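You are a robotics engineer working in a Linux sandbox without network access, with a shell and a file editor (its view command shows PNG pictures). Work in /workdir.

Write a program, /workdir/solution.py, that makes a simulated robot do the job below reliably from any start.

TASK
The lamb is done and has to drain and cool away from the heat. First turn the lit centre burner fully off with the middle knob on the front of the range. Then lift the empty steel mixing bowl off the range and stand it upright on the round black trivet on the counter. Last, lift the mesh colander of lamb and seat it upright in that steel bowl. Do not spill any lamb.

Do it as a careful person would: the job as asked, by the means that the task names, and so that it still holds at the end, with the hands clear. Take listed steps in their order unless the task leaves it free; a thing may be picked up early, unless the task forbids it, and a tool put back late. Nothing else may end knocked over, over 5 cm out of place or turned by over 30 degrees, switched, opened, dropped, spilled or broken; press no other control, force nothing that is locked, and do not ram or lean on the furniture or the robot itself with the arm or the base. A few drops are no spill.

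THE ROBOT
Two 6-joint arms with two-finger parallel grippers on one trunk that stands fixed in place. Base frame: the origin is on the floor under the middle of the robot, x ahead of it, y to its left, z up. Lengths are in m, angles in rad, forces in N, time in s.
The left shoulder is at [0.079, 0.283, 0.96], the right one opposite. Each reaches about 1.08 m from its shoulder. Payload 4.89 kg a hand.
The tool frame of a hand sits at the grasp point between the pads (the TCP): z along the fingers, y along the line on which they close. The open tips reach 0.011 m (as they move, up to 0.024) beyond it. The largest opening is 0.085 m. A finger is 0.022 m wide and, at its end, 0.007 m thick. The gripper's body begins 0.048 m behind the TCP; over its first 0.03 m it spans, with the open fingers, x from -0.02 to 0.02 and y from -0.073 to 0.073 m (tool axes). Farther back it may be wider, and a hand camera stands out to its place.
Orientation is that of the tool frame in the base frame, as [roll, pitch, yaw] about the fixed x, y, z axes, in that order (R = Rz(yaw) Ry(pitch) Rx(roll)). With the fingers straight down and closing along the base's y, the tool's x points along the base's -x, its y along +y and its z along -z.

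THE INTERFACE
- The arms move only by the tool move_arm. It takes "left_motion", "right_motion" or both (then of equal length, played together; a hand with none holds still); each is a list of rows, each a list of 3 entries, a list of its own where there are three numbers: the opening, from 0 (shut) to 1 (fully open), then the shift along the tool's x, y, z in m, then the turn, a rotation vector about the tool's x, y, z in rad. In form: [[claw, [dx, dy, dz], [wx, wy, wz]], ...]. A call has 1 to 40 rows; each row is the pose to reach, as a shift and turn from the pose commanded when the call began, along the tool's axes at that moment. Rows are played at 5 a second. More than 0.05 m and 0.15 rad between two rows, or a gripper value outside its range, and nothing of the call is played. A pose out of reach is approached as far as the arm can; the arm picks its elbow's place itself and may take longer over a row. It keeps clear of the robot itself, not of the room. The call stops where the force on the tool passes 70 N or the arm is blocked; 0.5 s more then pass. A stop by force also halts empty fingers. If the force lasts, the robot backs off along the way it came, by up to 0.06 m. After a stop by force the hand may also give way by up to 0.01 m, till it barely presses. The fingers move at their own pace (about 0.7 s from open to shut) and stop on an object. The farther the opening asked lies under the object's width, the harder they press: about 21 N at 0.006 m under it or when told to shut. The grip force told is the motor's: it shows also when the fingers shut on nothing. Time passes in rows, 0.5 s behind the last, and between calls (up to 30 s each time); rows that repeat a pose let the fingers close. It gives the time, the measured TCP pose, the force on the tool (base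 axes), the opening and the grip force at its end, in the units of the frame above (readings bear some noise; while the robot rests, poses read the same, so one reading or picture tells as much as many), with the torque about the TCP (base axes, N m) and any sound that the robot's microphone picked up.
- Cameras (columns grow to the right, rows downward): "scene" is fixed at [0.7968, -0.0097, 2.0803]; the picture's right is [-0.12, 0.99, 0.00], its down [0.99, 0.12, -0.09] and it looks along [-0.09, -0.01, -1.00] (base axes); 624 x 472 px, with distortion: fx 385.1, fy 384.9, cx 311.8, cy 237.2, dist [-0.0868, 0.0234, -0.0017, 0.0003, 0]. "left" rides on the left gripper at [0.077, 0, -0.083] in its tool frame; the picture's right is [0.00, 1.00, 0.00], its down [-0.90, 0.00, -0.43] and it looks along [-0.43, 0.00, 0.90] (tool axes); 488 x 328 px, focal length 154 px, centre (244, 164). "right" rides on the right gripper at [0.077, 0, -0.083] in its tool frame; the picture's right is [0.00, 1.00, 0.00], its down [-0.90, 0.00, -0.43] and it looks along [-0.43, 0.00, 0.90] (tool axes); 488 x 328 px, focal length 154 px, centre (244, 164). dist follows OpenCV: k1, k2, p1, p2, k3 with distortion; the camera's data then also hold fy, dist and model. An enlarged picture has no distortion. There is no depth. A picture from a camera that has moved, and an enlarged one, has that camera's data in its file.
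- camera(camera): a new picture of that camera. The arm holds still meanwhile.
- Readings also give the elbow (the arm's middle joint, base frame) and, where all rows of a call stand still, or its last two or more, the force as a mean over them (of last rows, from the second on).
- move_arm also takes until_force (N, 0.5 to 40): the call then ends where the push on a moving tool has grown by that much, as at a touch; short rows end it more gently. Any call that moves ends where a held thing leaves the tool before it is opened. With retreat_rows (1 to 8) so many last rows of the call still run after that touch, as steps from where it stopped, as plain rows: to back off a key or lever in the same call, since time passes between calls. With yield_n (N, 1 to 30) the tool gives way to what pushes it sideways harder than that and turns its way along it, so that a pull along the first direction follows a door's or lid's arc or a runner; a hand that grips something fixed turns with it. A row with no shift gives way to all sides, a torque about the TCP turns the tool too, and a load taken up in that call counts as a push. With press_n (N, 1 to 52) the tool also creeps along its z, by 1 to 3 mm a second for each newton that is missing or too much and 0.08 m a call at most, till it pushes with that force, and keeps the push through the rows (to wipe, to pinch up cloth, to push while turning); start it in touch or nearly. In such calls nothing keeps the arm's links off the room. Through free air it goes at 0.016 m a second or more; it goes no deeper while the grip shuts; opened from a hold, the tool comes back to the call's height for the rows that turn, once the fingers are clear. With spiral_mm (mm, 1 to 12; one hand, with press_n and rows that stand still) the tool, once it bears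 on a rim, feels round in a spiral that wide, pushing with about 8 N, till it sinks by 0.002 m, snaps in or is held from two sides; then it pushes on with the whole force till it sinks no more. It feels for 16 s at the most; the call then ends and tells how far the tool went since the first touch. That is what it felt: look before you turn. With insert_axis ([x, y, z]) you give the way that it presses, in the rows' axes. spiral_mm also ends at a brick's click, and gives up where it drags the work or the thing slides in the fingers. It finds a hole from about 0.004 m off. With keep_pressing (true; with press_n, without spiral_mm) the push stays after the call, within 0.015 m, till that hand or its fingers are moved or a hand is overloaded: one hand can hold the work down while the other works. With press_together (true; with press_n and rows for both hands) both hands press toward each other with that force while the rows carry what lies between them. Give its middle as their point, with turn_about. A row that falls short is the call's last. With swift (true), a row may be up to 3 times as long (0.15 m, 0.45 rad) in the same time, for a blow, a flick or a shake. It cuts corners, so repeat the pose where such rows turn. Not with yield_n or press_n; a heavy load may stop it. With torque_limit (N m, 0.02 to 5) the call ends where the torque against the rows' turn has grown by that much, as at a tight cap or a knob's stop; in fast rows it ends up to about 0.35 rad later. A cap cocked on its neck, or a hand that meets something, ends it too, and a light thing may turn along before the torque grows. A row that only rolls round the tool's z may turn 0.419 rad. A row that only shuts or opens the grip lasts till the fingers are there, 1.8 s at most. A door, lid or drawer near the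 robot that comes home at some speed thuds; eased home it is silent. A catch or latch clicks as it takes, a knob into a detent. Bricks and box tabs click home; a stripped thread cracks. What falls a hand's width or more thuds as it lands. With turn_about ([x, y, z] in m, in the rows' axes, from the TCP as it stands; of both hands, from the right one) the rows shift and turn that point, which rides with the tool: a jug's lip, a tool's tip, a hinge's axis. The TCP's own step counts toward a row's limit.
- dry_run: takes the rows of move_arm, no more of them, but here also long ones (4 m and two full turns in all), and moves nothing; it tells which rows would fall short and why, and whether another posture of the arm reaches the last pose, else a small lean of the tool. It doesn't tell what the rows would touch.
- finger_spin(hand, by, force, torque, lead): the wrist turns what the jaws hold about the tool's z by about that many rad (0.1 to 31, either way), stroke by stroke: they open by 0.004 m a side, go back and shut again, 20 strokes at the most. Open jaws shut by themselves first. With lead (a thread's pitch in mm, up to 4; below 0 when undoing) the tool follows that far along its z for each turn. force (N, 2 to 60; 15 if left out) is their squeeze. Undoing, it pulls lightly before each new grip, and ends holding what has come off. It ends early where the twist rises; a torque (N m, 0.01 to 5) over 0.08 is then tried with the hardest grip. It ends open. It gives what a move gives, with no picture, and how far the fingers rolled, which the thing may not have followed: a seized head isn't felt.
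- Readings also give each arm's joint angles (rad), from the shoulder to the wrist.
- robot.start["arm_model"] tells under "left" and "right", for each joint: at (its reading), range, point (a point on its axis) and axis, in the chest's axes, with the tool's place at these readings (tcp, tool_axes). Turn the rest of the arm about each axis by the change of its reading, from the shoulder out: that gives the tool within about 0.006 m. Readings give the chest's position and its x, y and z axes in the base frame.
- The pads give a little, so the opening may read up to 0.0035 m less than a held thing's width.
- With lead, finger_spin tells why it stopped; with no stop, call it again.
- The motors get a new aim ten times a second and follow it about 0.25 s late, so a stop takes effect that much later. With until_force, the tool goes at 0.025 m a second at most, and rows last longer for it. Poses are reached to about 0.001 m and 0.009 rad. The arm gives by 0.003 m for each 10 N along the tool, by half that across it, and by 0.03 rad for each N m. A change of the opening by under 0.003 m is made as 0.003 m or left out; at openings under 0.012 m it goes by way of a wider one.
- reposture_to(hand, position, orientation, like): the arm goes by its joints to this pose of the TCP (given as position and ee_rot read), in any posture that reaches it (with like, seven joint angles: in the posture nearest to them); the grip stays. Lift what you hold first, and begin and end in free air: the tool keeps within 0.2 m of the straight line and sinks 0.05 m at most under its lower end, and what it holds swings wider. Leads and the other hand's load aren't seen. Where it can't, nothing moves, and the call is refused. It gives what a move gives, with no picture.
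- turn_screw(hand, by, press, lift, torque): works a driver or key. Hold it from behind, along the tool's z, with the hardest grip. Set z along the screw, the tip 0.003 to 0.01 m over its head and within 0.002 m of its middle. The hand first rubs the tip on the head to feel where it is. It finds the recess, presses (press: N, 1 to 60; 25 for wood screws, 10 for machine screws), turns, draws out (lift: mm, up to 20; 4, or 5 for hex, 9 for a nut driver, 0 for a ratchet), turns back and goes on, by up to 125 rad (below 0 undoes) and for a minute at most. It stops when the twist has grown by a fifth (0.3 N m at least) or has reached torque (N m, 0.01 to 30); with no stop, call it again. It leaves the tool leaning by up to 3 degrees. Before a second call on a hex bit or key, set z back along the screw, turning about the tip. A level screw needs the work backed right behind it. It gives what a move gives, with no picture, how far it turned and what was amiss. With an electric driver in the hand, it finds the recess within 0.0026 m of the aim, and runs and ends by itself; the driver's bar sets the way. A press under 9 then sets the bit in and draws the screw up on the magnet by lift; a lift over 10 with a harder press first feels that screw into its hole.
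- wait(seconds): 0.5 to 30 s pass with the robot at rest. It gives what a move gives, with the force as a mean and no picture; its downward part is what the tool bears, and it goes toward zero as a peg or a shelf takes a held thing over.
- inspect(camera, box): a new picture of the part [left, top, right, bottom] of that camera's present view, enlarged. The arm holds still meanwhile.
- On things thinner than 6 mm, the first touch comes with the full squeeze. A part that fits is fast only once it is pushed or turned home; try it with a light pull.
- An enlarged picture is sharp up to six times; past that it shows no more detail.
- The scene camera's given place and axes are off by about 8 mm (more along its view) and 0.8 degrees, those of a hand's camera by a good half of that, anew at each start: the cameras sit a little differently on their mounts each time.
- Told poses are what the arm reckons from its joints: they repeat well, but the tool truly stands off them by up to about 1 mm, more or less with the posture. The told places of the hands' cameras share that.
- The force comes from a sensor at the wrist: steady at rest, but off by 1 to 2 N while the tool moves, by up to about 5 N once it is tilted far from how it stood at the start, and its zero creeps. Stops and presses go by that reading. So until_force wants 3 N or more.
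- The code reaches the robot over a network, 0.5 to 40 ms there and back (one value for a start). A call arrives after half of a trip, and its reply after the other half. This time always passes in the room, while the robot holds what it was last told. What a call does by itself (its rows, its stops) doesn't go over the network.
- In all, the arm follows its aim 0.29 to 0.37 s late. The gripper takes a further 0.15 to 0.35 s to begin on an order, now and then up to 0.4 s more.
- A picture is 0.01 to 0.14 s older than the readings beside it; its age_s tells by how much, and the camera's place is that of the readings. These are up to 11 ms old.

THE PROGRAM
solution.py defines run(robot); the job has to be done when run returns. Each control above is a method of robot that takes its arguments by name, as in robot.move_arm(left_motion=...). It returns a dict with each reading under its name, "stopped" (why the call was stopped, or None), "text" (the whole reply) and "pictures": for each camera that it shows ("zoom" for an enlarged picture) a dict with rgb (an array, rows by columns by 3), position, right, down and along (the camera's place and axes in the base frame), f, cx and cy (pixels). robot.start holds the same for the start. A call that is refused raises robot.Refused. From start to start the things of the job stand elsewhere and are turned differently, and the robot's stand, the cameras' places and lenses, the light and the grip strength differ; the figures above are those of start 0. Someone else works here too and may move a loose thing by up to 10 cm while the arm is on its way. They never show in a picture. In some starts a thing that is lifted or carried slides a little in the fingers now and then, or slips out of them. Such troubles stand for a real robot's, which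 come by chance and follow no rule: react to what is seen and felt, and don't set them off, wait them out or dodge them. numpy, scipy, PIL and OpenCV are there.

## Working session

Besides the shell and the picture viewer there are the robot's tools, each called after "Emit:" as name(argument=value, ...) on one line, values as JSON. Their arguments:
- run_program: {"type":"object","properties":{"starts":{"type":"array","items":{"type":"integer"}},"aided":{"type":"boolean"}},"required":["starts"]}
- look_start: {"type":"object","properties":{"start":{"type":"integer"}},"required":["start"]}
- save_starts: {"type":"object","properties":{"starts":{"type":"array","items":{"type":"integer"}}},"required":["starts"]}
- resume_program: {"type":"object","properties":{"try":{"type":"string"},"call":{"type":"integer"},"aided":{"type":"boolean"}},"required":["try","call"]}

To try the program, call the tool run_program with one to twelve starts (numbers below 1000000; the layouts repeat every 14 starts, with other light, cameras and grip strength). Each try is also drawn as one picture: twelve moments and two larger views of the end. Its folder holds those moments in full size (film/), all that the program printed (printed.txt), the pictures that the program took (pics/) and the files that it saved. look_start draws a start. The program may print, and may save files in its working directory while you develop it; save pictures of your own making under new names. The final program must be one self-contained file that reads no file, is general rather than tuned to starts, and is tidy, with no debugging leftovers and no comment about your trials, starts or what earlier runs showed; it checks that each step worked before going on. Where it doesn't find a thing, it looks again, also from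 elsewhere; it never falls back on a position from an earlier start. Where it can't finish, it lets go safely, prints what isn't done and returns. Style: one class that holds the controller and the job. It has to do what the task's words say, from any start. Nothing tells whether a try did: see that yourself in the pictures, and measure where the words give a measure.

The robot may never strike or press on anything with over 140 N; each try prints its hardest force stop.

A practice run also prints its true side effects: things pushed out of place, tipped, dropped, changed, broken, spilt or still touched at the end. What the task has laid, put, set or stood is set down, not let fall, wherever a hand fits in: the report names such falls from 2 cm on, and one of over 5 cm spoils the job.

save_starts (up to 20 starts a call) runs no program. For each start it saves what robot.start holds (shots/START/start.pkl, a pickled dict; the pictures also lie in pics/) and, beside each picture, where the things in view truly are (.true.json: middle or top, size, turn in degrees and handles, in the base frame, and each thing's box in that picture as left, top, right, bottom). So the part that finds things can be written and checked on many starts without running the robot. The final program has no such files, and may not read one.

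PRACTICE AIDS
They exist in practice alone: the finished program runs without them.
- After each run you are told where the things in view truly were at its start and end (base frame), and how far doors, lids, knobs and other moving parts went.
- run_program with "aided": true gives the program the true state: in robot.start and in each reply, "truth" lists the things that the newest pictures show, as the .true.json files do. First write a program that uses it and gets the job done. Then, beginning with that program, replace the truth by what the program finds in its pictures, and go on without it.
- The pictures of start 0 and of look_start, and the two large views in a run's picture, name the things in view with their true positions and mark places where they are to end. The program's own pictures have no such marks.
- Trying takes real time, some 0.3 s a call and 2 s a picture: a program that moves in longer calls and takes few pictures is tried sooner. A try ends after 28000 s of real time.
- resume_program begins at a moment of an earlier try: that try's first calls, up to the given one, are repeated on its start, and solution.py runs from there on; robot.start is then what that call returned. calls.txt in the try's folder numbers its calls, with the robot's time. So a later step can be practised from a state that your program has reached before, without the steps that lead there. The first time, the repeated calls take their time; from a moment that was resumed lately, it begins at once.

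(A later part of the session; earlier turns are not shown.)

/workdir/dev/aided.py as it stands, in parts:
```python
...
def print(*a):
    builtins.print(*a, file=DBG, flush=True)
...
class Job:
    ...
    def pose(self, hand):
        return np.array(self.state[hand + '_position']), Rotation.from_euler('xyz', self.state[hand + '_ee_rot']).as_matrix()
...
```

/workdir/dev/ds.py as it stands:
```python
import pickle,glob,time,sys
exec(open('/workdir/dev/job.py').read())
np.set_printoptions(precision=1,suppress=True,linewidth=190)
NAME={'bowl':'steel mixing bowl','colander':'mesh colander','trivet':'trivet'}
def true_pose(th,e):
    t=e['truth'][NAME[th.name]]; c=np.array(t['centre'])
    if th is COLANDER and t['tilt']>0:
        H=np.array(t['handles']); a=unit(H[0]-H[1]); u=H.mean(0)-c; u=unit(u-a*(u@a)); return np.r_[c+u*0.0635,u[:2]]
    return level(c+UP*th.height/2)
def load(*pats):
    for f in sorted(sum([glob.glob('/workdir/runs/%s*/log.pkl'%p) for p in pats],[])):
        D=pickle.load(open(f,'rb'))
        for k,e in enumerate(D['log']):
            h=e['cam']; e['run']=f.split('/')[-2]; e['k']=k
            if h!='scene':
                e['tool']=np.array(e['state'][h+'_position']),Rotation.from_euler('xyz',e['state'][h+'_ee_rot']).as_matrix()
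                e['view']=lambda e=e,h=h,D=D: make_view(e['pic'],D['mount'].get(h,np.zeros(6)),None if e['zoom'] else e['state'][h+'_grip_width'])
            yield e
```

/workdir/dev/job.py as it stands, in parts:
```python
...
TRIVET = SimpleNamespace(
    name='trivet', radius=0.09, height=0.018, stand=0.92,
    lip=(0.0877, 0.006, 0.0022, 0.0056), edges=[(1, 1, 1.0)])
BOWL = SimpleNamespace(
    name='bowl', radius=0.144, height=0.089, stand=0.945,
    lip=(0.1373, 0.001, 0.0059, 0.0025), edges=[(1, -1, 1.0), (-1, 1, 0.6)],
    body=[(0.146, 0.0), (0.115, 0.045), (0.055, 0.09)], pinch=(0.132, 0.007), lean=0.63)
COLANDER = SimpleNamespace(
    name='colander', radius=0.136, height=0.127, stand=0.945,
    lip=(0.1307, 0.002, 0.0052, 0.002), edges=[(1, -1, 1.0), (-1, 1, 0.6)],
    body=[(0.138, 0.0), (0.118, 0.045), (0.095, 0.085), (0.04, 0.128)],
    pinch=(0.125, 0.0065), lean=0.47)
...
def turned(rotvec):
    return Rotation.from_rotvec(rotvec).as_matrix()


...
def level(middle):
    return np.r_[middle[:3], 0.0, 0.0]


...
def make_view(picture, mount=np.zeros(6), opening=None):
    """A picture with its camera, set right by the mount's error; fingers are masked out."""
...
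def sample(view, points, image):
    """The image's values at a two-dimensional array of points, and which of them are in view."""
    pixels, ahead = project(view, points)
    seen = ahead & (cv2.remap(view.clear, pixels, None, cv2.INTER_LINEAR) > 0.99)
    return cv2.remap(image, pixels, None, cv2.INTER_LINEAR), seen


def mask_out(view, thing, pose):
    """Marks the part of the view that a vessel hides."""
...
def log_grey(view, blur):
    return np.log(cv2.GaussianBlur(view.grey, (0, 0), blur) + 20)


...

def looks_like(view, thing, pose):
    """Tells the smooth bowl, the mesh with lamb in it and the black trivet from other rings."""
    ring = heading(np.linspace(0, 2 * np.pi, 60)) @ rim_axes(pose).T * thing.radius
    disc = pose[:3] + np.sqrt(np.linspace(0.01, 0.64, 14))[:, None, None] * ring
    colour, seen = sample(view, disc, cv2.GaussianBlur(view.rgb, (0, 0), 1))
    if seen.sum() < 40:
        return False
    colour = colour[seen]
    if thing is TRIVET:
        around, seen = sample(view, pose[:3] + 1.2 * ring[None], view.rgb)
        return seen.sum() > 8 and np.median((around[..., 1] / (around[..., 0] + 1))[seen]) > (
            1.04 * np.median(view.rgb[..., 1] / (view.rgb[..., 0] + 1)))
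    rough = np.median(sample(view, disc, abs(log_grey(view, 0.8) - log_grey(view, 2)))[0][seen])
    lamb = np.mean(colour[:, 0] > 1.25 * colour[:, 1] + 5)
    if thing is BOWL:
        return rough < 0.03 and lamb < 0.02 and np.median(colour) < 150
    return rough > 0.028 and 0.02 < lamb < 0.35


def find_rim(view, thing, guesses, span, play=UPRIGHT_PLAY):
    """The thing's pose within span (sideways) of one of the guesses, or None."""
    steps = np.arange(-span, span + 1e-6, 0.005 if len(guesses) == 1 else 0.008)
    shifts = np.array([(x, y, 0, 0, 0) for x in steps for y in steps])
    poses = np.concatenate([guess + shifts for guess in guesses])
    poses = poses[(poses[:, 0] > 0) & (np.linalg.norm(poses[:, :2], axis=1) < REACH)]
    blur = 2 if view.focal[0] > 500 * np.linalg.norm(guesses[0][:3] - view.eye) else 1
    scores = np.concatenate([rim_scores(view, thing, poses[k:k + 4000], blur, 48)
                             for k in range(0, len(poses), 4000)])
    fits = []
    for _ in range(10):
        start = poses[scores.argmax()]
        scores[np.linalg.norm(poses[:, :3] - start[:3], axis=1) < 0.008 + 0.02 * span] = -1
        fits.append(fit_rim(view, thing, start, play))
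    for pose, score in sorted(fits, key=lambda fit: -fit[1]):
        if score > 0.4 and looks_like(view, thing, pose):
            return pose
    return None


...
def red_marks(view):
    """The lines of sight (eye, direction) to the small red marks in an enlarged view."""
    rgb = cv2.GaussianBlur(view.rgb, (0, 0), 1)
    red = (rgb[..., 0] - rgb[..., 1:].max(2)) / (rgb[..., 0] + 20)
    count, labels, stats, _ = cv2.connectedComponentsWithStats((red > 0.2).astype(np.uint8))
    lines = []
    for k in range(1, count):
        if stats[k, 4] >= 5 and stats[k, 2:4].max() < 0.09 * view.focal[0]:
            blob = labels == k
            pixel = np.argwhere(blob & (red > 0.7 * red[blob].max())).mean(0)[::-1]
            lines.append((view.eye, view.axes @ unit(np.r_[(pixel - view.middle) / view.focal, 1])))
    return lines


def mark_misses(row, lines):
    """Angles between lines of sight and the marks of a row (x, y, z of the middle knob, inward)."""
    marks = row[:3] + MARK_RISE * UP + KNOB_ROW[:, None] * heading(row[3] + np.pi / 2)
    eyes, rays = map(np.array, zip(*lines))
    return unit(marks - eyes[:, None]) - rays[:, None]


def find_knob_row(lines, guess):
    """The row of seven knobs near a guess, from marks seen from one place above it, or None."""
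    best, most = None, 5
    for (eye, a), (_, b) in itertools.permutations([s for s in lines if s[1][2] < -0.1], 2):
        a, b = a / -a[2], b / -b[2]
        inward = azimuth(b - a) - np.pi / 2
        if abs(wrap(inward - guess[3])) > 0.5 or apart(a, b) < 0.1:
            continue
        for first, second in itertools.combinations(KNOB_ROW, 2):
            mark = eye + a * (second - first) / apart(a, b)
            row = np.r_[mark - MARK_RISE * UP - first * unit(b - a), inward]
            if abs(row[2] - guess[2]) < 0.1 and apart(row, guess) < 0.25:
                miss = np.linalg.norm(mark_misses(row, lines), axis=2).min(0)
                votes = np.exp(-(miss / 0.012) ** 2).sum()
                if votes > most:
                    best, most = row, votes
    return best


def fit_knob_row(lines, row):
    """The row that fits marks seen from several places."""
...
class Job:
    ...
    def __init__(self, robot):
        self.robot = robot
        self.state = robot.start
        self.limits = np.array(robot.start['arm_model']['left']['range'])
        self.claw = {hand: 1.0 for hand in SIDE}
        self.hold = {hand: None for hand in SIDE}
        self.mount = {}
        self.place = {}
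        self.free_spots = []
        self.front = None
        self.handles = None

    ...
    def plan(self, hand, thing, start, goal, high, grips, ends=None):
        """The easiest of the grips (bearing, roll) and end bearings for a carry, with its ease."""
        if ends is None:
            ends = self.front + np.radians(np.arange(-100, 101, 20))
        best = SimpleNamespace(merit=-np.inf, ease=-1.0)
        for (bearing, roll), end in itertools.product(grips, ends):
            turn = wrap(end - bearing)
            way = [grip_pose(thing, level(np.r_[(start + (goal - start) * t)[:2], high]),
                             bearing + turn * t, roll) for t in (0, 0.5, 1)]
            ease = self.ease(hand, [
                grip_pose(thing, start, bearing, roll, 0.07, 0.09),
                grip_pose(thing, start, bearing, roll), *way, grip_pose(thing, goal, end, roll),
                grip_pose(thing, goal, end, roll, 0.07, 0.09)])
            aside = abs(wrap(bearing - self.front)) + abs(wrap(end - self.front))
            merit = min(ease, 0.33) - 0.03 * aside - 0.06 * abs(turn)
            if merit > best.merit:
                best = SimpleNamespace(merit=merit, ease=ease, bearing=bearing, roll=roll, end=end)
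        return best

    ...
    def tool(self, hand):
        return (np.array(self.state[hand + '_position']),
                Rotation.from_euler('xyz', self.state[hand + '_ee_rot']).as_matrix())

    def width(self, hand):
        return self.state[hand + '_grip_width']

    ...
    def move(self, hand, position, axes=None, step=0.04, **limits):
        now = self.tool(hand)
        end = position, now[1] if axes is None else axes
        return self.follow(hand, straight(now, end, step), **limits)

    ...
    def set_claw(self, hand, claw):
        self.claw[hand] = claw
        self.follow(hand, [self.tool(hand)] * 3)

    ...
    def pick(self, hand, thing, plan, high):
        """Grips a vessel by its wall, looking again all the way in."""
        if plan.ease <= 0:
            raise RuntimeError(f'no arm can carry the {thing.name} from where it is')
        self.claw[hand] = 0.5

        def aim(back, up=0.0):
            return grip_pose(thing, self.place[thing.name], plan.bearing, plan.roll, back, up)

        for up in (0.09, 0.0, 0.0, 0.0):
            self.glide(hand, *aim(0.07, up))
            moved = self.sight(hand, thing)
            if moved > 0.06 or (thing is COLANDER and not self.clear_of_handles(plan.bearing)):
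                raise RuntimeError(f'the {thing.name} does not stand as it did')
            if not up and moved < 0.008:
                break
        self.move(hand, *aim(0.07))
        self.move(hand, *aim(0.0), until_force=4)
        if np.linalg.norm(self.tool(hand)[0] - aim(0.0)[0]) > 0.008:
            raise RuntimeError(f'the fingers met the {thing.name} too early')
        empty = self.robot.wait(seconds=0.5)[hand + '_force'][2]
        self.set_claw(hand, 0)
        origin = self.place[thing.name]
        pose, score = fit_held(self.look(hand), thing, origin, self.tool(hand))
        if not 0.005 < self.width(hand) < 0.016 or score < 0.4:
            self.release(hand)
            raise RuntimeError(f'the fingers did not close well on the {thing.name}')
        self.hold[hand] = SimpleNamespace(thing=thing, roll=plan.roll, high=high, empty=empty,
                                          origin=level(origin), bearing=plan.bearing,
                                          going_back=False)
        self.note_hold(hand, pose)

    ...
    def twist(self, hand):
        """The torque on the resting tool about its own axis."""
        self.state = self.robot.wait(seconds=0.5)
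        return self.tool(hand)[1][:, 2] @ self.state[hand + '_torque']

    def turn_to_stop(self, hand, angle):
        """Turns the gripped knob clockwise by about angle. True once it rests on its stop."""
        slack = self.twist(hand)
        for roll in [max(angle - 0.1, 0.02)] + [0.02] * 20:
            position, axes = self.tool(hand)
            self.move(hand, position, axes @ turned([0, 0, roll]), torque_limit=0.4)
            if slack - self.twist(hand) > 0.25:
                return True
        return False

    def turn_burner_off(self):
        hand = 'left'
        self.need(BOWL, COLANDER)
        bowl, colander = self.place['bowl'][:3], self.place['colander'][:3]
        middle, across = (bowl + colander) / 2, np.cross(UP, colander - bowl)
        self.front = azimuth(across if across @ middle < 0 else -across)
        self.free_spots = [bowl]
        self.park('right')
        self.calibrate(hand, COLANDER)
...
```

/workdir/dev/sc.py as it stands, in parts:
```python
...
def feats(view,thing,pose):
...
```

```bash
cd /workdir && cat > dev/t.py <<'EOF'
exec(open('/workdir/dev/sc.py').read().split("if __name__")[0])
import re
H=[]
# hand views: use poses found by the program (dbg) or truth
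for e in load('014','017','018','019','023'):
    if e['cam']=='scene' or e['zoom'] or not ('sight' in e['tag'] or 'deliver' in e['tag']): continue
    T=open('runs/%s/dbg.txt'%e['run']).read().split('\n')
    i=[k for k,l in enumerate(T) if l.startswith('#') and ' pic %d '%e['k'] in l][0]
    held=None
    for l in T[i+1:]:
        if l.startswith('#') and ' pic ' in l: break
        m=re.match(r'\s+watch .*-> \[([^\]]*)\]',l)
        if m: held=level(np.array(m.group(1).split(),float))
        m=re.match(r'\s+find_rim (\w+) n=\d+ \[([^\]]*)\]',l)
        if m or ('443' in e['run'] and 'find_near bowl' in l):
            th={'bowl':BOWL,'colander':COLANDER,'trivet':TRIVET}[m.group(1) if m else 'bowl']; p=level(np.array(m.group(2).split(),float)) if m else level([0.8874,0.0307,1.0321])
            v=e['view']()
            if held is not None: mask_out(v,BOWL if th is TRIVET else COLANDER,held)
            H.append((th.name,e['run'],e['k'],'masked' if held is not None else 'free',feats(v,th,p)))
pickle.dump(H,open('dev/hf.pkl','wb')); print(len(H))
EOF
time python dev/t.py; cat > dev/t2.py <<'EOF'
import pickle,numpy as np
np.set_printoptions(precision=3,suppress=True,linewidth=190)
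R=pickle.load(open('dev/sc.pkl','rb')); H=pickle.load(open('dev/hf.pkl','rb'))
def F(f):
    c=f['colour']; rg=c[:,0]/(c[:,1]+5); a=f['around']; 
    if len(a)<8: a=c
    return dict(rough=f['rough'],lamb0=np.mean(c[:,0]>1.25*c[:,1]+5),lamb1=np.mean(rg>1.2*np.median(rg)),lamb2=np.mean(rg>1.25*np.percentile(rg,30)),med=np.median(c),rel=np.median(c)/f['med'],
      green0=np.median(a[:,1]/(a[:,0]+1))/f['glob'],green1=np.median(a[:,1]/(a[:,0]+1))/np.median(c[:,1]/(c[:,0]+1)),dark=np.median(c)/np.median(a))
G={}
for r in R:
    for c in r['cands']:
        if c[4] is None: continue
        d=np.linalg.norm(c[1][:2]-r['true'][:2])
        if d<0.045: G.setdefault((r['thing'],'scene true'),[]).append(F(c[4]))
        elif c[2]>0.4: G.setdefault((r['thing'],'scene false'),[]).append(dict(F(c[4]),xy=c[1][:2]-r['true'][:2],sc=c[2]))
for h in H:
    if h[4]: G.setdefault((h[0],'hand '+h[3]),[]).append(F(h[4]))
pickle.dump(G,open('dev/G.pkl','wb'))
for k in sorted(G):
    print(k,len(G[k]))
    for n in (('green0','green1','dark','rough') if k[0]=='trivet' else ('rough','lamb0','lamb1','lamb2','med','rel')): print('    ',n,np.percentile([g[n] for g in G[k]],[0,2,10,50,90,98,100]))
EOF
python dev/t2.py
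```

```text
414
('bowl', 'hand free') 110
     rough [0.007 0.01  0.012 0.015 0.017 0.023 0.029]
     lamb0 [0.    0.    0.    0.    0.    0.09  0.095]
     lamb1 [0. 0. 0. 0. 0. 0. 0.]
     lamb2 [0. 0. 0. 0. 0. 0. 0.]
     med [ 64.352  70.592  76.484  91.788 105.846 120.149 128.654]
     rel [0.948 0.999 1.19  1.409 1.744 2.027 2.132]
('bowl', 'hand masked') 55
     rough [0.009 0.009 0.01  0.013 0.016 0.02  0.024]
     lamb0 [0. 0. 0. 0. 0. 0. 0.]
     lamb1 [0. 0. 0. 0. 0. 0. 0.]
     lamb2 [0. 0. 0. 0. 0. 0. 0.]
     med [ 32.755  37.329  39.211  49.944  76.04   89.689 139.215]
     rel [0.618 0.627 0.661 0.848 1.119 1.273 1.952]
('bowl', 'scene false') 381
     rough [0.004 0.015 0.041 0.051 0.061 0.069 0.081]
     lamb0 [0.    0.    0.123 0.307 0.577 0.605 0.629]
     lamb1 [0.    0.004 0.013 0.056 0.164 0.242 0.315]
     lamb2 [0.    0.055 0.126 0.235 0.343 0.369 0.419]
     med [ 83.364  93.922 101.338 119.875 139.321 150.506 236.96 ]
     rel [1.112 1.186 1.359 1.576 1.852 2.    2.999]
('bowl', 'scene true') 293
     rough [0.007 0.007 0.008 0.014 0.018 0.02  0.022]
     lamb0 [0. 0. 0. 0. 0. 0. 0.]
     lamb1 [0. 0. 0. 0. 0. 0. 0.]
     lamb2 [0. 0. 0. 0. 0. 0. 0.]
     med [ 67.214  72.489  78.176  87.76   96.382 102.902 128.631]
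     rel [0.974 1.01  1.089 1.168 1.281 1.373 1.384]
('colander', 'hand free') 169
     rough [0.028 0.03  0.034 0.053 0.071 0.08  0.085]
     lamb0 [0.021 0.036 0.045 0.077 0.122 0.147 0.198]
     lamb1 [0.028 0.044 0.053 0.086 0.118 0.128 0.194]
     lamb2 [0.025 0.038 0.049 0.076 0.106 0.116 0.178]
     med [ 73.996  86.147 100.782 123.973 144.499 158.5   167.34 ]
     rel [1.345 1.472 1.537 1.856 2.2   2.479 2.569]
('colander', 'scene false') 474
     rough [0.003 0.007 0.009 0.017 0.058 0.065 0.07 ]
     lamb0 [0.    0.    0.    0.    0.589 0.621 0.642]
     lamb1 [0.    0.    0.    0.    0.035 0.233 0.332]
     lamb2 [0.    0.    0.    0.    0.326 0.353 0.39 ]
     med [ 68.244  72.789  81.81   95.779 118.693 145.487 238.035]
     rel [0.989 1.034 1.114 1.244 1.552 1.721 3.013]
('colander', 'scene true') 152
     rough [0.038 0.04  0.042 0.049 0.058 0.075 0.083]
     lamb0 [0.04  0.1   0.117 0.152 0.175 0.182 0.195]
     lamb1 [0.092 0.137 0.142 0.156 0.168 0.175 0.176]
     lamb2 [0.082 0.112 0.124 0.139 0.151 0.156 0.161]
     med [108.932 110.986 118.832 132.747 144.687 154.865 194.821]
     rel [1.472 1.524 1.598 1.764 1.946 2.011 2.088]
('trivet', 'hand free') 44
     green0 [1.102 1.105 1.112 1.122 1.133 1.152 1.17 ]
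     green1 [1.059 1.065 1.076 1.09  1.108 1.117 1.123]
     dark [0.435 0.435 0.45  0.51  0.574 0.635 0.665]
     rough [0.025 0.026 0.029 0.051 0.071 0.091 0.099]
('trivet', 'hand masked') 36
     green0 [1.07  1.084 1.1   1.122 1.15  1.163 1.165]
     green1 [1.022 1.046 1.061 1.096 1.13  1.14  1.142]
     dark [0.209 0.234 0.261 0.309 0.37  0.515 0.676]
     rough [0.022 0.023 0.03  0.04  0.058 0.073 0.078]
('trivet', 'scene false') 234
     green0 [0.901 0.922 0.945 0.968 1.038 1.134 1.341]
     green1 [0.702 0.742 0.832 0.987 1.04  1.128 1.213]
     dark [0.281 0.384 0.535 0.748 2.622 4.179 4.756]
     rough [0.001 0.003 0.006 0.018 0.028 0.047 0.119]
('trivet', 'scene true') 135
     green0 [1.103 1.125 1.136 1.153 1.169 1.177 1.192]
     green1 [1.076 1.078 1.087 1.101 1.12  1.127 1.133]
     dark [0.388 0.404 0.425 0.482 0.586 0.624 0.634]
     rough [0.019 0.021 0.025 0.037 0.055 0.081 0.085]
real	0m4.545s
user	0m3.493s
sys	0m1.017s
```

```bash
cd /workdir && cat > dev/t3.py <<'EOF'
import pickle,numpy as np
np.set_printoptions(precision=3,suppress=True,linewidth=190)
G=pickle.load(open('dev/G.pkl','rb'))
def show(g): print({k:np.round(v,3).tolist() for k,v in g.items()})
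print('colander false with some lamb2')
L=[g for g in G['colander','scene false'] if g['lamb2']>0.005]
print(len(L),np.percentile([g['lamb2'] for g in L],[0,2,10,50,100]),np.percentile([g['lamb0'] for g in L],[0,2,10,50,100]),np.percentile([g['sc'] for g in L],[0,2,10,50,90,100]))
for g in sorted(L,key=lambda g:g['lamb2'])[:8]: show(g)
print('bowl false')
for g in sorted(G['bowl','scene false'],key=lambda g:g['lamb2'])[:10]: show(g)
print('trivet false')
L=[g for g in G['trivet','scene false'] if g['green0']>1.03 and g['dark']<0.85]
for g in sorted(L,key=lambda g:-g['sc'])[:10]: show(g)
EOF
python dev/t3.py
```

```text
colander false with some lamb2
195 [0.017 0.109 0.24  0.301 0.39 ] [0.    0.    0.384 0.555 0.642] [0.401 0.405 0.426 0.546 0.665 0.723]
{'rough': 0.003000000026077032, 'lamb0': 0.0, 'lamb1': 0.0, 'lamb2': 0.017, 'med': 238.03500366210938, 'rel': 3.013000011444092, 'green0': 0.9980000257492065, 'green1': 0.9190000295639038, 'dark': 3.8510000705718994, 'xy': [-0.806, -0.896], 'sc': 0.42399999499320984}
{'rough': 0.04899999871850014, 'lamb0': 0.613, 'lamb1': 0.01, 'lamb2': 0.096, 'med': 124.51399993896484, 'rel': 1.6030000448226929, 'green0': 0.9279999732971191, 'green1': 1.222000002861023, 'dark': 1.659999966621399, 'xy': [0.183, -0.233], 'sc': 0.5360000133514404}
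{'rough': 0.006000000052154064, 'lamb0': 0.0, 'lamb1': 0.104, 'lamb2': 0.1, 'med': 158.99899291992188, 'rel': 2.3499999046325684, 'green0': 1.1169999837875366, 'green1': 0.8709999918937683, 'dark': 2.552000045776367, 'xy': [-0.871, 0.044], 'sc': 0.4020000100135803}
{'rough': 0.012000000104308128, 'lamb0': 0.157, 'lamb1': 0.114, 'lamb2': 0.1, 'med': 154.48800659179688, 'rel': 1.2730000019073486, 'green0': 0.9610000252723694, 'green1': 1.0369999408721924, 'dark': 1.2710000276565552, 'xy': [-0.025, -0.284], 'sc': 0.4059999883174896}
{'rough': 0.007000000216066837, 'lamb0': 0.0, 'lamb1': 0.11, 'lamb2': 0.11, 'med': 157.04600524902344, 'rel': 2.321000099182129, 'green0': 1.128000020980835, 'green1': 0.8790000081062317, 'dark': 2.438999891281128, 'xy': [-0.862, 0.031], 'sc': 0.4009999930858612}
{'rough': 0.05000000074505806, 'lamb0': 0.63, 'lamb1': 0.005, 'lamb2': 0.133, 'med': 104.48999786376953, 'rel': 1.5140000581741333, 'green0': 0.8820000290870667, 'green1': 1.159999966621399, 'dark': 1.7730000019073486, 'xy': [0.175, -0.244], 'sc': 0.5220000147819519}
{'rough': 0.014000000432133675, 'lamb0': 0.26, 'lamb1': 0.211, 'lamb2': 0.143, 'med': 86.27999877929688, 'rel': 1.274999976158142, 'green0': 0.9769999980926514, 'green1': 1.069000005722046, 'dark': 1.215999960899353, 'xy': [0.199, -0.207], 'sc': 0.4090000092983246}
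{'rough': 0.014000000432133675, 'lamb0': 0.258, 'lamb1': 0.208, 'lamb2': 0.144, 'med': 85.60299682617188, 'rel': 1.2649999856948853, 'green0': 0.9769999980926514, 'green1': 1.069000005722046, 'dark': 1.1890000104904175, 'xy': [0.199, -0.207], 'sc': 0.4050000011920929}
bowl false
{'rough': 0.012000000104308128, 'lamb0': 0.0, 'lamb1': 0.0, 'lamb2': 0.0, 'med': 103.23600006103516, 'rel': 1.496000051498413, 'green0': 1.0809999704360962, 'green1': 1.0720000267028809, 'dark': 1.3380000591278076, 'xy': [-0.312, 1.169], 'sc': 0.40700000524520874}
{'rough': 0.012000000104308128, 'lamb0': 0.0, 'lamb1': 0.0, 'lamb2': 0.0, 'med': 120.83399963378906, 'rel': 1.4390000104904175, 'green0': 0.9430000185966492, 'green1': 1.0199999809265137, 'dark': 1.2769999504089355, 'xy': [-0.548, -1.058], 'sc': 0.40299999713897705}
{'rough': 0.014999999664723873, 'lamb0': 0.0, 'lamb1': 0.0, 'lamb2': 0.0, 'med': 102.46800231933594, 'rel': 1.409999966621399, 'green0': 0.9300000071525574, 'green1': 0.9990000128746033, 'dark': 2.2790000438690186, 'xy': [-0.587, -1.101], 'sc': 0.40799999237060547}
{'rough': 0.026000000536441803, 'lamb0': 0.0, 'lamb1': 0.0, 'lamb2': 0.0, 'med': 99.7490005493164, 'rel': 1.3730000257492065, 'green0': 0.9309999942779541, 'green1': 0.996999979019165, 'dark': 1.6720000505447388, 'xy': [-0.534, -1.108], 'sc': 0.40299999713897705}
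{'rough': 0.020999999716877937, 'lamb0': 0.0, 'lamb1': 0.0, 'lamb2': 0.0, 'med': 111.76799774169922, 'rel': 1.4149999618530273, 'green0': 0.9359999895095825, 'green1': 1.0010000467300415, 'dark': 1.437000036239624, 'xy': [-0.499, -0.923], 'sc': 0.41999998688697815}
{'rough': 0.014999999664723873, 'lamb0': 0.0, 'lamb1': 0.0, 'lamb2': 0.0, 'med': 114.36799621582031, 'rel': 1.4479999542236328, 'green0': 0.9340000152587891, 'green1': 1.0010000467300415, 'dark': 2.125, 'xy': [-0.535, -0.918], 'sc': 0.4099999964237213}
{'rough': 0.004000000189989805, 'lamb0': 0.0, 'lamb1': 0.0, 'lamb2': 0.013, 'med': 236.20399475097656, 'rel': 2.990000009536743, 'green0': 0.9869999885559082, 'green1': 0.9129999876022339, 'dark': 3.86299991607666, 'xy': [-0.835, -0.466], 'sc': 0.41600000858306885}
{'rough': 0.004000000189989805, 'lamb0': 0.0, 'lamb1': 0.0, 'lamb2': 0.017, 'med': 236.9600067138672, 'rel': 2.999000072479248, 'green0': 0.9909999966621399, 'green1': 0.9129999876022339, 'dark': 3.8940000534057617, 'xy': [-0.843, -0.472], 'sc': 0.4169999957084656}
{'rough': 0.041999999433755875, 'lamb0': 0.1, 'lamb1': 0.092, 'lamb2': 0.08, 'med': 195.32400512695312, 'rel': 1.6100000143051147, 'green0': 1.003000020980835, 'green1': 1.031999945640564, 'dark': 1.4919999837875366, 'xy': [0.322, 0.344], 'sc': 0.6159999966621399}
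{'rough': 0.04399999976158142, 'lamb0': 0.111, 'lamb1': 0.102, 'lamb2': 0.081, 'med': 194.64300537109375, 'rel': 1.6039999723434448, 'green0': 1.0269999504089355, 'green1': 1.0579999685287476, 'dark': 1.781999945640564, 'xy': [0.319, 0.344], 'sc': 0.6000000238418579}
trivet false
{'rough': 0.004000000189989805, 'lamb0': 0.0, 'lamb1': 0.0, 'lamb2': 0.0, 'med': 50.2400016784668, 'rel': 0.6819999814033508, 'green0': 1.1330000162124634, 'green1': 1.0190000534057617, 'dark': 0.777999997138977, 'xy': [-0.702, 1.227], 'sc': 0.5130000114440918}
{'rough': 0.006000000052154064, 'lamb0': 0.0, 'lamb1': 0.0, 'lamb2': 0.0, 'med': 39.13399887084961, 'rel': 0.5460000038146973, 'green0': 1.0529999732971191, 'green1': 1.0099999904632568, 'dark': 0.5569999814033508, 'xy': [0.022, 1.569], 'sc': 0.49799999594688416}
{'rough': 0.012000000104308128, 'lamb0': 0.0, 'lamb1': 0.0, 'lamb2': 0.0, 'med': 66.04499816894531, 'rel': 0.8730000257492065, 'green0': 1.1150000095367432, 'green1': 1.190000057220459, 'dark': 0.49900001287460327, 'xy': [-0.645, 1.117], 'sc': 0.4880000054836273}
{'rough': 0.010999999940395355, 'lamb0': 0.0, 'lamb1': 0.0, 'lamb2': 0.0, 'med': 66.16200256347656, 'rel': 0.8740000128746033, 'green0': 1.121000051498413, 'green1': 1.1990000009536743, 'dark': 0.5929999947547913, 'xy': [-0.664, 1.145], 'sc': 0.4869999885559082}
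{'rough': 0.006000000052154064, 'lamb0': 0.0, 'lamb1': 0.0, 'lamb2': 0.0, 'med': 52.54399871826172, 'rel': 0.6039999723434448, 'green0': 1.0740000009536743, 'green1': 1.0169999599456787, 'dark': 0.7699999809265137, 'xy': [-0.203, 1.144], 'sc': 0.48100000619888306}
{'rough': 0.024000000208616257, 'lamb0': 0.0, 'lamb1': 0.0, 'lamb2': 0.0, 'med': 109.04000091552734, 'rel': 1.5290000438690186, 'green0': 1.1230000257492065, 'green1': 0.972000002861023, 'dark': 0.8450000286102295, 'xy': [0.245, -0.385], 'sc': 0.4699999988079071}
{'rough': 0.006000000052154064, 'lamb0': 0.0, 'lamb1': 0.0, 'lamb2': 0.0, 'med': 39.17100143432617, 'rel': 0.546999990940094, 'green0': 1.0529999732971191, 'green1': 1.0230000019073486, 'dark': 0.7250000238418579, 'xy': [0.004, 1.581], 'sc': 0.46399998664855957}
{'rough': 0.007000000216066837, 'lamb0': 0.0, 'lamb1': 0.0, 'lamb2': 0.0, 'med': 24.554000854492188, 'rel': 0.29499998688697815, 'green0': 1.0570000410079956, 'green1': 1.1059999465942383, 'dark': 0.5059999823570251, 'xy': [-0.605, 0.768], 'sc': 0.4519999921321869}
{'rough': 0.013000000268220901, 'lamb0': 0.0, 'lamb1': 0.0, 'lamb2': 0.0, 'med': 71.60700225830078, 'rel': 0.9380000233650208, 'green0': 1.149999976158142, 'green1': 1.2130000591278076, 'dark': 0.6779999732971191, 'xy': [-0.49, 1.148], 'sc': 0.44999998807907104}
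{'rough': 0.008999999612569809, 'lamb0': 0.0, 'lamb1': 0.0, 'lamb2': 0.0, 'med': 41.49599838256836, 'rel': 0.5839999914169312, 'green0': 1.0700000524520874, 'green1': 1.1690000295639038, 'dark': 0.6489999890327454, 'xy': [-0.695, 1.075], 'sc': 0.42399999499320984}
```

```bash
cd /workdir && sed -i 's/lamb2=np.mean(rg>1.25\*np.percentile(rg,30))/lamb2=np.mean(rg>1.25*np.percentile(rg,10))/' dev/t2.py && python dev/t2.py | grep -E "^\(|lamb2" | head -14 && cat > dev/t3.py <<'EOF'
import pickle,numpy as np
np.set_printoptions(precision=3,suppress=True,linewidth=190)
G=pickle.load(open('dev/G.pkl','rb'))
def show(g): print({k:np.round(np.array(g[k],float),3).tolist() for k in ('rough','lamb0','lamb1','lamb2','xy','sc')})
L=[g for g in G['colander','scene false'] if g['lamb2']>0.012 and g['rough']>0.022]
for g in sorted(L,key=lambda g:g['lamb2'])[:6]: show(g)
EOF
python dev/t3.py
```

```text
('bowl', 'hand free') 110
     lamb2 [0.    0.    0.    0.    0.    0.    0.002]
('bowl', 'hand masked') 55
     lamb2 [0.    0.    0.    0.    0.    0.    0.037]
('bowl', 'scene false') 381
     lamb2 [0.    0.093 0.146 0.294 0.406 0.443 0.524]
('bowl', 'scene true') 293
     lamb2 [0. 0. 0. 0. 0. 0. 0.]
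('colander', 'hand free') 169
     lamb2 [0.033 0.048 0.058 0.091 0.127 0.139 0.198]
('colander', 'scene false') 474
     lamb2 [0.    0.    0.    0.    0.408 0.455 0.535]
('colander', 'scene true') 152
     lamb2 [0.092 0.133 0.143 0.158 0.171 0.175 0.177]
{'rough': 0.023, 'lamb0': 0.0, 'lamb1': 0.182, 'lamb2': 0.182, 'xy': [-0.753, 0.047], 'sc': 0.41}
{'rough': 0.048, 'lamb0': 0.56, 'lamb1': 0.025, 'lamb2': 0.3, 'xy': [0.193, -0.193], 'sc': 0.57}
{'rough': 0.054, 'lamb0': 0.395, 'lamb1': 0.027, 'lamb2': 0.3, 'xy': [0.176, -0.212], 'sc': 0.608}
{'rough': 0.049, 'lamb0': 0.569, 'lamb1': 0.02, 'lamb2': 0.305, 'xy': [0.201, -0.195], 'sc': 0.572}
{'rough': 0.048, 'lamb0': 0.558, 'lamb1': 0.025, 'lamb2': 0.305, 'xy': [0.193, -0.193], 'sc': 0.571}
{'rough': 0.051, 'lamb0': 0.437, 'lamb1': 0.017, 'lamb2': 0.311, 'xy': [0.176, -0.21], 'sc': 0.677}
```

```bash
cd /workdir && python - <<'EOF'
s=open('dev/job.py').read()
old=s[s.index("    colour = colour[seen]\n    if thing is TRIVET:"):s.index("def find_rim(")]
new='''    colour = colour[seen]
    rough = np.median(sample(view, disc, abs(log_grey(view, 0.8) - log_grey(view, 2)))[0][seen])
    if thing is TRIVET:
        around, seen = sample(view, pose[:3] + 1.2 * ring[None], view.rgb)
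        return (seen.sum() > 8 and rough > 0.014 and np.median(colour) < np.median(around[seen])
                and np.median(redness(around[seen])) < 0.97 * np.median(redness(view.rgb)))
    lamb = np.mean(redness(colour) > 1.25 * np.percentile(redness(colour), 10))
    if thing is BOWL:
        return rough < 0.036 and lamb < 0.05 and np.median(colour) < 180
    return rough > 0.024 and 0.02 < lamb < 0.26


'''
s=s.replace(old,new)
s=s.replace('''def looks_like(view''','''def redness(rgb):
    return (rgb[..., 0] + 5) / (rgb[..., 1] + 5)


def looks_like(view''')
old=s[s.index("    def turn_to_stop(self"):s.index("    def turn_burner_off(self")]
new='''    def turn_to_stop(self, hand, angle):
        """Grips the knob and turns it clockwise by about angle. True once it is on its stop."""
        slack = self.twist(hand)
        self.set_claw(hand, 0)
        if not 0.009 < self.width(hand) < 0.02:
            raise RuntimeError('the fingers did not close on the knob')
        position, axes = self.tool(hand)
        if angle > 0.2:
            self.move(hand, position, axes @ turned([0, 0, angle - 0.1]), torque_limit=0.4)
        for _ in range(20):
            if slack - self.twist(hand) > 0.25:
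                return True
            position, axes = self.tool(hand)
            self.move(hand, position, axes @ turned([0, 0, 0.02]))
        return False

'''
s=s.replace(old,new)
s=s.replace('''        self.set_claw(hand, 0)
        if not 0.009 < self.width(hand) < 0.02:
            raise RuntimeError('the fingers did not close on the knob')
        at_stop''','''        at_stop''')
open('dev/job.py','w').write(s)
EOF
cat > dev/t.py <<'EOF'
exec(open('/workdir/dev/ds.py').read())
np.set_printoptions(precision=2)
R={}
for e in load('014','017','018','019','022','023'):
    if e['zoom']:
        v=e['view'](); rgb=cv2.GaussianBlur(v.rgb,(0,0),1)
        red=(rgb[..., 0] - rgb[..., 1:].max(2)) / (rgb[..., 0] + 20)
        R.setdefault(e['run'],[]).append((np.median(red),np.percentile(red,90),red.max(),len(red_marks(v)),np.median(redness(rgb)),np.median(rgb[...,2]/(rgb[...,1]+1))))
for k,v in R.items():
    v=np.array(v); print(k,'med',v[:4,0],'p90',v[:4,1],'max',v[:4,2],'n',v[:4,3].astype(int),'rg',v[3,4:])
EOF
python dev/t.py
```

```text
014_start0 med [ 0.02  0.01 -0.06  0.01] p90 [0.08 0.09 0.06 0.08] max [0.76 0.62 0.58 0.67] n [ 6 11  9  1] rg [1.06 1.01]
014_start12 med [ 0.    0.03 -0.05  0.02] p90 [0.09 0.12 0.07 0.11] max [0.66 0.63 0.57 0.67] n [ 4  8 10  1] rg [1.06 1.02]
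014_start25 med [ 0.01  0.02 -0.08  0.  ] p90 [0.08 0.12 0.05 0.08] max [0.64 0.63 0.59 0.66] n [ 7 11 11  1] rg [1.04 1.02]
014_start5 med [ 0.02  0.02 -0.06  0.  ] p90 [0.1  0.11 0.07 0.09] max [0.73 0.63 0.6  0.67] n [ 5 13 12  1] rg [1.07 1.05]
017_start1 med [-0.02 -0.01 -0.11 -0.03] p90 [0.07 0.09 0.04 0.07] max [0.72 0.62 0.58 0.66] n [ 5 11  8  1] rg [1.03 1.05]
017_start12 med [ 0.    0.03 -0.07  0.02] p90 [0.09 0.12 0.06 0.1 ] max [0.66 0.63 0.55 0.67] n [ 4  9 10  1] rg [1.06 1.02]
017_start2 med [ 0.01  0.02 -0.07  0.01] p90 [0.08 0.1  0.05 0.08] max [0.65 0.64 0.61 0.67] n [ 5  8 10  1] rg [1.05 1.02]
017_start3 med [ 0.01  0.01 -0.07  0.01] p90 [0.08 0.1  0.05 0.08] max [0.64 0.63 0.6  0.67] n [ 4  9 12  1] rg [1.05 1.01]
017_start4 med [ 0.03  0.03 -0.05  0.03] p90 [0.09 0.11 0.07 0.1 ] max [0.64 0.63 0.57 0.67] n [ 3 11  8  1] rg [1.07 1.  ]
017_start6 med [-0.12 -0.13 -0.22 -0.13] p90 [-0.02 -0.01 -0.06 -0.03] max [0.62 0.58 0.51 0.63] n [4 7 4 2] rg [0.93 1.07]
017_start7 med [ 0.02  0.01 -0.06  0.02] p90 [0.09 0.1  0.06 0.09] max [0.64 0.62 0.53 0.67] n [ 3 13  8  1] rg [1.07 1.02]
017_start8 med [ 0.03  0.02 -0.05  0.02] p90 [0.09 0.1  0.06 0.08] max [0.65 0.63 0.56 0.66] n [ 6 10  9  1] rg [1.06 1.02]
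018_start1 med [-0.02 -0.01 -0.11 -0.03] p90 [0.07 0.09 0.04 0.07] max [0.72 0.62 0.6  0.66] n [6 9 9 1] rg [1.03 1.05]
018_start10 med [ 0.03  0.03 -0.04  0.03] p90 [0.09 0.1  0.07 0.09] max [0.65 0.63 0.57 0.68] n [5 8 9 1] rg [1.07 0.99]
018_start11 med [-0.01 -0.02 -0.09 -0.01] p90 [0.06 0.07 0.03 0.06] max [0.64 0.61 0.52 0.66] n [4 9 7 1] rg [1.03 1.02]
018_start13 med [-0.02 -0.03 -0.11 -0.03] p90 [0.06 0.07 0.03 0.06] max [0.65 0.61 0.52 0.65] n [5 9 7 1] rg [1.02 1.05]
018_start3 med [ 0.01  0.01 -0.08  0.01] p90 [0.08 0.1  0.05 0.08] max [0.64 0.63 0.6  0.67] n [ 4  8 10  2] rg [1.05 1.01]
018_start4003 med [ 0.02  0.01 -0.07  0.01] p90 [0.09 0.1  0.06 0.09] max [0.65 0.61 0.58 0.67] n [ 3  8 11  1] rg [1.06 1.02]
018_start5004 med [ 0.01 -0.   -0.07 -0.  ] p90 [0.08 0.08 0.05 0.07] max [0.64 0.62 0.55 0.67] n [ 5 11  8  1] rg [1.04 1.02]
018_start9 med [ 0.01 -0.01 -0.08 -0.01] p90 [0.08 0.08 0.04 0.07] max [0.64 0.61 0.51 0.66] n [ 4 11  9  1] rg [1.04 1.03]
019_start0 med [ 0.01  0.01 -0.06  0.01] p90 [0.08 0.09 0.06 0.08] max [0.76 0.63 0.59 0.67] n [5 9 7 1] rg [1.06 1.02]
019_start1 med [-0.02 -0.01 -0.11 -0.02] p90 [0.07 0.09 0.04 0.07] max [0.72 0.62 0.58 0.66] n [4 9 9 1] rg [1.03 1.05]
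019_start10 med [ 0.03  0.03 -0.04  0.03] p90 [0.09 0.1  0.07 0.09] max [0.67 0.63 0.57 0.67] n [ 5 10  8  1] rg [1.07 1.  ]
019_start11 med [-0.01 -0.02 -0.09 -0.01] p90 [0.06 0.07 0.03 0.06] max [0.64 0.6  0.5  0.66] n [4 9 8 1] rg [1.03 1.02]
019_start12 med [ 0.    0.03 -0.07  0.02] p90 [0.09 0.12 0.06 0.11] max [0.66 0.63 0.57 0.67] n [ 3 11 10  1] rg [1.07 1.02]
019_start5 med [ 0.02  0.02 -0.08  0.  ] p90 [0.1  0.11 0.06 0.09] max [0.65 0.62 0.57 0.68] n [ 4 11 12  1] rg [1.07 1.05]
022_start10 med [ 0.03  0.03 -0.04  0.03] p90 [0.09 0.1  0.07 0.09] max [0.69 0.63 0.58 0.67] n [ 5 11 10  1] rg [1.07 1.  ]
022_start3 med [ 0.01  0.01 -0.08  0.01] p90 [0.08 0.1  0.05 0.08] max [0.63 0.64 0.59 0.67] n [ 4 10 12  1] rg [1.05 1.01]
022_start7 med [ 0.02  0.01 -0.06  0.02] p90 [0.09 0.1  0.06 0.09] max [0.64 0.62 0.55 0.68] n [ 3 13  7  1] rg [1.07 1.02]
023_start101 med [-0.02 -0.03 -0.12 -0.03] p90 [0.05 0.06 0.02 0.05] max [0.72 0.62 0.56 0.66] n [ 5  8 10  2] rg [1.01 1.04]
023_start215 med [-0.    0.   -0.08  0.  ] p90 [0.08 0.1  0.05 0.08] max [0.64 0.61 0.57 0.67] n [ 3  8 10  1] rg [1.04 1.02]
023_start329 med [ 0.04  0.03 -0.04  0.04] p90 [0.09 0.1  0.07 0.09] max [0.65 0.62 0.57 0.67] n [4 6 9 1] rg [1.07 0.98]
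023_start443 med [ 0.02  0.02 -0.07  0.02] p90 [0.1  0.12 0.07 0.1 ] max [0.65 0.64 0.57 0.68] n [ 4 10 12  1] rg [1.08 1.03]
023_start557 med [-0.   -0.01 -0.07  0.01] p90 [0.07 0.1  0.05 0.08] max [0.65 0.6  0.52 0.67] n [ 3 13 11  1] rg [1.04 1.01]
023_start671 med [ 0.01 -0.01 -0.07 -0.  ] p90 [0.08 0.09 0.06 0.08] max [0.64 0.62 0.57 0.68] n [4 6 9 1] rg [1.05 1.03]
023_start785 med [ 0.02  0.   -0.06  0.01] p90 [0.07 0.08 0.04 0.07] max [0.64 0.63 0.59 0.67] n [5 8 8 1] rg [1.04 1.  ]
023_start899 med [-0.02 -0.04 -0.12 -0.04] p90 [0.06 0.07 0.02 0.04] max [0.63 0.62 0.56 0.66] n [ 3 10  8  1] rg [1.01 1.06]
```

```bash
cd /workdir && python - <<'EOF'
s=open('dev/job.py').read()
s=s.replace('''    count, labels, stats, _ = cv2.connectedComponentsWithStats((red > 0.2).astype(np.uint8))
''','''    red -= np.median(red)
    count, labels, stats, _ = cv2.connectedComponentsWithStats((red > 0.24).astype(np.uint8))
''')
s=s.replace('''        self.free_spots = []
''','''        self.free_spots = []
        self.tried = []
''')
s=s.replace('''            merit = min(ease, 0.33) - 0.03 * aside - 0.06 * abs(turn)
''','''            repeats = self.tried.count((hand, thing.name, bearing, roll))
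            merit = min(ease, 0.33) - 0.03 * aside - 0.06 * abs(turn) - 0.04 * repeats
''')
s=s.replace('''        self.claw[hand] = 0.5

        def aim''','''        self.tried.append((hand, thing.name, plan.bearing, plan.roll))
        self.claw[hand] = 0.5

        def aim''')
open('dev/job.py','w').write(s)
EOF
cat > dev/t.py <<'EOF'
exec(open('/workdir/dev/ds.py').read())
np.set_printoptions(precision=1)
R={}
for e in load('014','017','018','019','022','023'):
    if e['zoom']: R.setdefault(e['run'],[]).append(e)
import re
out={}
for k,es in R.items():
    T=open('runs/%s/dbg.txt'%k).read(); ref=np.array(re.findall(r'fit_knob_row \[([^\]]*)\]',T)[1].split(),float)
    tr=es[3]['truth'].get('centre burner knob')
    for name,g in (('n',[1,1,1]),('warm',[1.2,1,0.85]),('cool',[0.85,1,1.2]),('dark',[.5,.5,.5])):
        vs=[e['view']() for e in es[:4]]
        for v in vs: v.rgb=np.clip(v.rgb*np.float32(g),0,255)
        lines=sum([red_marks(v) for v in vs[:3]],[])
        row=find_knob_row(lines,ref+[0.02,-0.02,0.0,0.05])
        if row is None: print(k,name,'NONE'); continue
        row=fit_knob_row(lines,row); row=fit_knob_row(lines+3*red_marks(vs[3]),row)
        out.setdefault(name,[]).append(abs(row-ref)*1000)
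for k,v in out.items(): print(k,len(v),np.max(v,0))
EOF
python dev/t.py
cat > dev/t.py <<'EOF'
exec(open('/workdir/dev/ds.py').read())
import re
bad={}; n=0
for e in load('014','017','018','019','023'):
    if e['zoom'] or not (e['cam']=='scene' or 'sight' in e['tag'] or 'deliver' in e['tag']): continue
    T=open('runs/%s/dbg.txt'%e['run']).read().split('\n')
    i=[k for k,l in enumerate(T) if l.startswith('#') and ' pic %d '%e['k'] in l][0]
    held=None
    for l in T[i+1:]:
        if l.startswith('#') and ' pic ' in l: break
        m=re.match(r'\s+watch .*-> \[([^\]]*)\]',l)
        if m: held=level(np.array(m.group(1).split(),float))
        m=re.match(r'\s+find_rim (\w+) n=\d+ \[([^\]]*)\]',l)
        if m or ('443' in e['run'] and 'find_near bowl' in l):
            th={'bowl':BOWL,'colander':COLANDER,'trivet':TRIVET}[m.group(1) if m else 'bowl']; p=level(np.array(m.group(2).split(),float)) if m else level([0.8874,0.0307,1.0321])
            n+=1
            for name,g in (('n',[1,1,1]),('warm',[1.2,1,0.85]),('cool',[0.85,1,1.2]),('dark',[.6,.6,.6]),('bright',[1.3,1.3,1.3])):
                v=make_view(e['pic']) if e['cam']=='scene' else e['view']()
                v.rgb=np.clip(v.rgb*np.float32(g),0,255); v.grey=v.rgb.mean(2)
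                if held is not None: mask_out(v,BOWL if th is TRIVET else COLANDER,held)
                if not looks_like(v,th,p): bad.setdefault((name,th.name),[]).append((e['run'],e['k']))
print(n,bad)
EOF
python dev/t.py
```

```text
n 37 [0.2 0.1 0.1 0.8]
warm 37 [0.1 0.1 0.2 0.9]
cool 37 [ 57.2  24.6  31.1 229.2]
dark 37 [0.2 0.1 0.2 0.6]
572 {('warm', 'bowl'): [('014_start25', 25), ('014_start5', 25), ('017_start1', 25), ('017_start1', 51), ('017_start2', 25), ('017_start3', 25), ('018_start1', 25), ('018_start1', 50), ('018_start10', 25), ('018_start3', 25), ('018_start4003', 25), ('018_start4003', 52), ('018_start5004', 24), ('018_start5004', 25), ('018_start5004', 32), ('018_start9', 25), ('019_start0', 27), ('019_start1', 27), ('019_start1', 71), ('019_start1', 72), ('019_start1', 73), ('019_start11', 27), ('019_start11', 64), ('019_start5', 24), ('019_start5', 27), ('023_start101', 50), ('023_start329', 25), ('023_start329', 33), ('023_start329', 52), ('023_start443', 24), ('023_start443', 27), ('023_start443', 30), ('023_start443', 31), ('023_start443', 33), ('023_start443', 34), ('023_start443', 36), ('023_start671', 0), ('023_start899', 58)], ('bright', 'bowl'): [('019_start1', 71), ('023_start443', 24), ('023_start443', 27), ('023_start443', 30), ('023_start443', 33), ('023_start443', 36)]}
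```

```bash
cd /workdir && time python dev/sc.py
```

```text
bowl 114 err mm [10.8 21.1 38.8] score [68.4 85.4 92.8]
colander 114 err mm [11.8 20.7 42.8] score [44.6 49.6 66.3]
trivet 114 err mm [12.4 25.5 41.1] score [48.4 77.8 86.8]
handles none 35
real	4m28.831s
user	8m5.287s
sys	0m25.941s
```

```bash
cd /workdir && cp dev/t.py dev/tcol.py && python - <<'EOF'
s=open('dev/job.py').read()
s=s.replace('''    rgb = cv2.GaussianBlur(view.rgb, (0, 0), 1)
    red = (rgb[..., 0] - rgb[..., 1:].max(2)) / (rgb[..., 0] + 20)
    red -= np.median(red)
    count, labels, stats, _ = cv2.connectedComponentsWithStats((red > 0.24).astype(np.uint8))
''','''    rgb = cv2.GaussianBlur(view.rgb, (0, 0), 1)
    rgb /= np.median((rgb + 1) / (rgb[..., 1:2] + 1), axis=(0, 1))
    red = (rgb[..., 0] - rgb[..., 1:].max(2)) / (rgb[..., 0] + 20)
    count, labels, stats, _ = cv2.connectedComponentsWithStats((red > 0.2).astype(np.uint8))
''')
s=s.replace('''    if seen.sum() < 40:
        return False
    colour = colour[seen]
''','''    usable = seen & (colour.max(2) < 215)
    if usable.sum() < max(40, seen.sum() / 2):
        return False
    colour = colour[usable]
''')
s=s.replace("        return rough < 0.036 and lamb < 0.05 and np.median(colour) < 180","        return rough < 0.036 and lamb < 0.05")
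open('dev/job.py','w').write(s)
EOF
cat > dev/tknob.py <<'EOF'
exec(open('/workdir/dev/ds.py').read())
np.set_printoptions(precision=1)
R={}
for e in load('014','017','018','019','022','023','024'):
    if e['zoom']: R.setdefault(e['run'],[]).append(e)
import re
out={}
for k,es in R.items():
    T=open('runs/%s/dbg.txt'%k).read(); ref=np.array(re.findall(r'fit_knob_row \[([^\]]*)\]',T)[1].split(),float)
    for name,g in (('n',[1,1,1]),('warm',[1.2,1,0.85]),('cool',[0.85,1,1.2]),('dark',[.5,.5,.5])):
        vs=[e['view']() for e in es[:4]]
        for v in vs: v.rgb=np.clip(v.rgb*np.float32(g),0,255)
        lines=sum([red_marks(v) for v in vs[:3]],[])
        row=find_knob_row(lines,ref+[0.02,-0.02,0.0,0.05])
        if row is None: print(k,name,'NONE'); continue
        row=fit_knob_row(lines,row); row=fit_knob_row(lines+3*red_marks(vs[3]),row)
        miss=np.linalg.norm(mark_misses(row,lines),axis=2).min(0)
        out.setdefault(name,[]).append(np.r_[abs(row-ref)*1000,miss.max()*1000])
for k,v in out.items(): print(k,len(v),np.max(v,0))
EOF
python dev/tknob.py; python dev/tcol.py
```

```text
n 37 [0.2 0.1 0.3 0.9 2.8]
warm 37 [0.2 0.1 0.3 0.9 2.7]
cool 37 [0.2 0.1 0.2 1.  2.8]
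dark 37 [0.2 0.1 0.2 0.6 2.5]
572 {('bright', 'colander'): [('018_start5004', 43), ('018_start5004', 44), ('023_start215', 34), ('023_start215', 35), ('023_start329', 36)]}
```

```bash
cd /workdir && sed -i 's|max(40, seen.sum() / 2)|max(40, seen.sum() / 4)|; s|best, most = None, 5$|best, most = None, 6|' dev/job.py && python dev/tknob.py && python dev/tcol.py; for d in runs/023*; do echo $d $(grep -E "watch " $d/dbg.txt | grep -v "^#" | sed -E 's/.* w ([0-9.]+) g ([0-9.]+).*/\1/' | tr '\n' ' '); grep fit_held $d/dbg.txt | sed -E 's/.*shift \[(.*)\]/\1/' | awk '{m=sqrt($1*$1+$2*$2+$3*$3); printf "%.0f ", m} END{print ""}'; done
```

```text
n 37 [0.2 0.1 0.3 0.9 2.8]
warm 37 [0.2 0.1 0.3 0.9 2.7]
cool 37 [0.2 0.1 0.2 1.  2.8]
dark 37 [0.2 0.1 0.2 0.6 2.5]
572 {}
runs/023_start101 0.0092 0.0092 0.0092 0.0092 0.0092 0.0106 0.0109 0.0109 0.0109 0.0109 0.0109 0.0109 0.0109 0.0109 0.0109 0.0109 0.0109
7 5 3 6 5 4 2 2 3 0 1 2 1 1 2 0 3 1 3 1 
runs/023_start215 0.0093 0.0093 0.0093 0.0093 0.0093 0.0099 0.0099 0.0099 0.0099 0.0099 0.0099 0.0099
3 1 0 4 2 2 3 1 1 2 3 5 2 2 
runs/023_start329 0.0093 0.0093 0.0093 0.0093 0.0093 0.0093 0.0109 0.0109 0.0109 0.0109 0.0109 0.0109 0.0121 0.0121 0.0121 0.0121 0.0121 0.0121 0.0121
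2 1 2 2 2 1 2 2 3 1 7 4 1 1 6 4 3 4 5 3 4 5 
runs/023_start443

runs/023_start557 0.0091 0.0091 0.0091 0.0091 0.0091 0.0091 0.0104 0.0104 0.0104 0.0104 0.0104 0.0104 0.0109 0.0109 0.0109 0.0109 0.0109 0.0109 0.0109
2 2 1 4 4 3 3 4 5 2 2 1 2 3 4 3 4 3 3 3 1 3 
runs/023_start671 0.0092 0.0092 0.0092 0.0092 0.0092 0.0092 0.0109 0.0112 0.0112 0.0112 0.0112 0.0112 0.0109 0.0109 0.0109 0.0109 0.0109 0.0109 0.0109
2 1 0 1 3 3 1 9 7 0 4 0 2 1 5 3 2 2 1 2 2 3 
runs/023_start785 0.0093 0.0093 0.0093 0.0093 0.0093 0.0105 0.0108 0.0108 0.0108 0.0108 0.0108 0.0108 0.0108 0.0108 0.0108 0.0108 0.0108
2 2 1 4 2 5 3 4 2 3 1 3 3 5 4 2 2 1 1 1 
runs/023_start899 0.0092 0.0092 0.0092 0.0092 0.0092 0.0104 0.0104 0.0104 0.0104 0.0104 0.0104 0.0112 0.0112 0.0112 0.0112 0.0112 0.0112
1 2 2 5 4 1 2 0 1 1 2 5 1 5 2 4 6 4 2 1 
```

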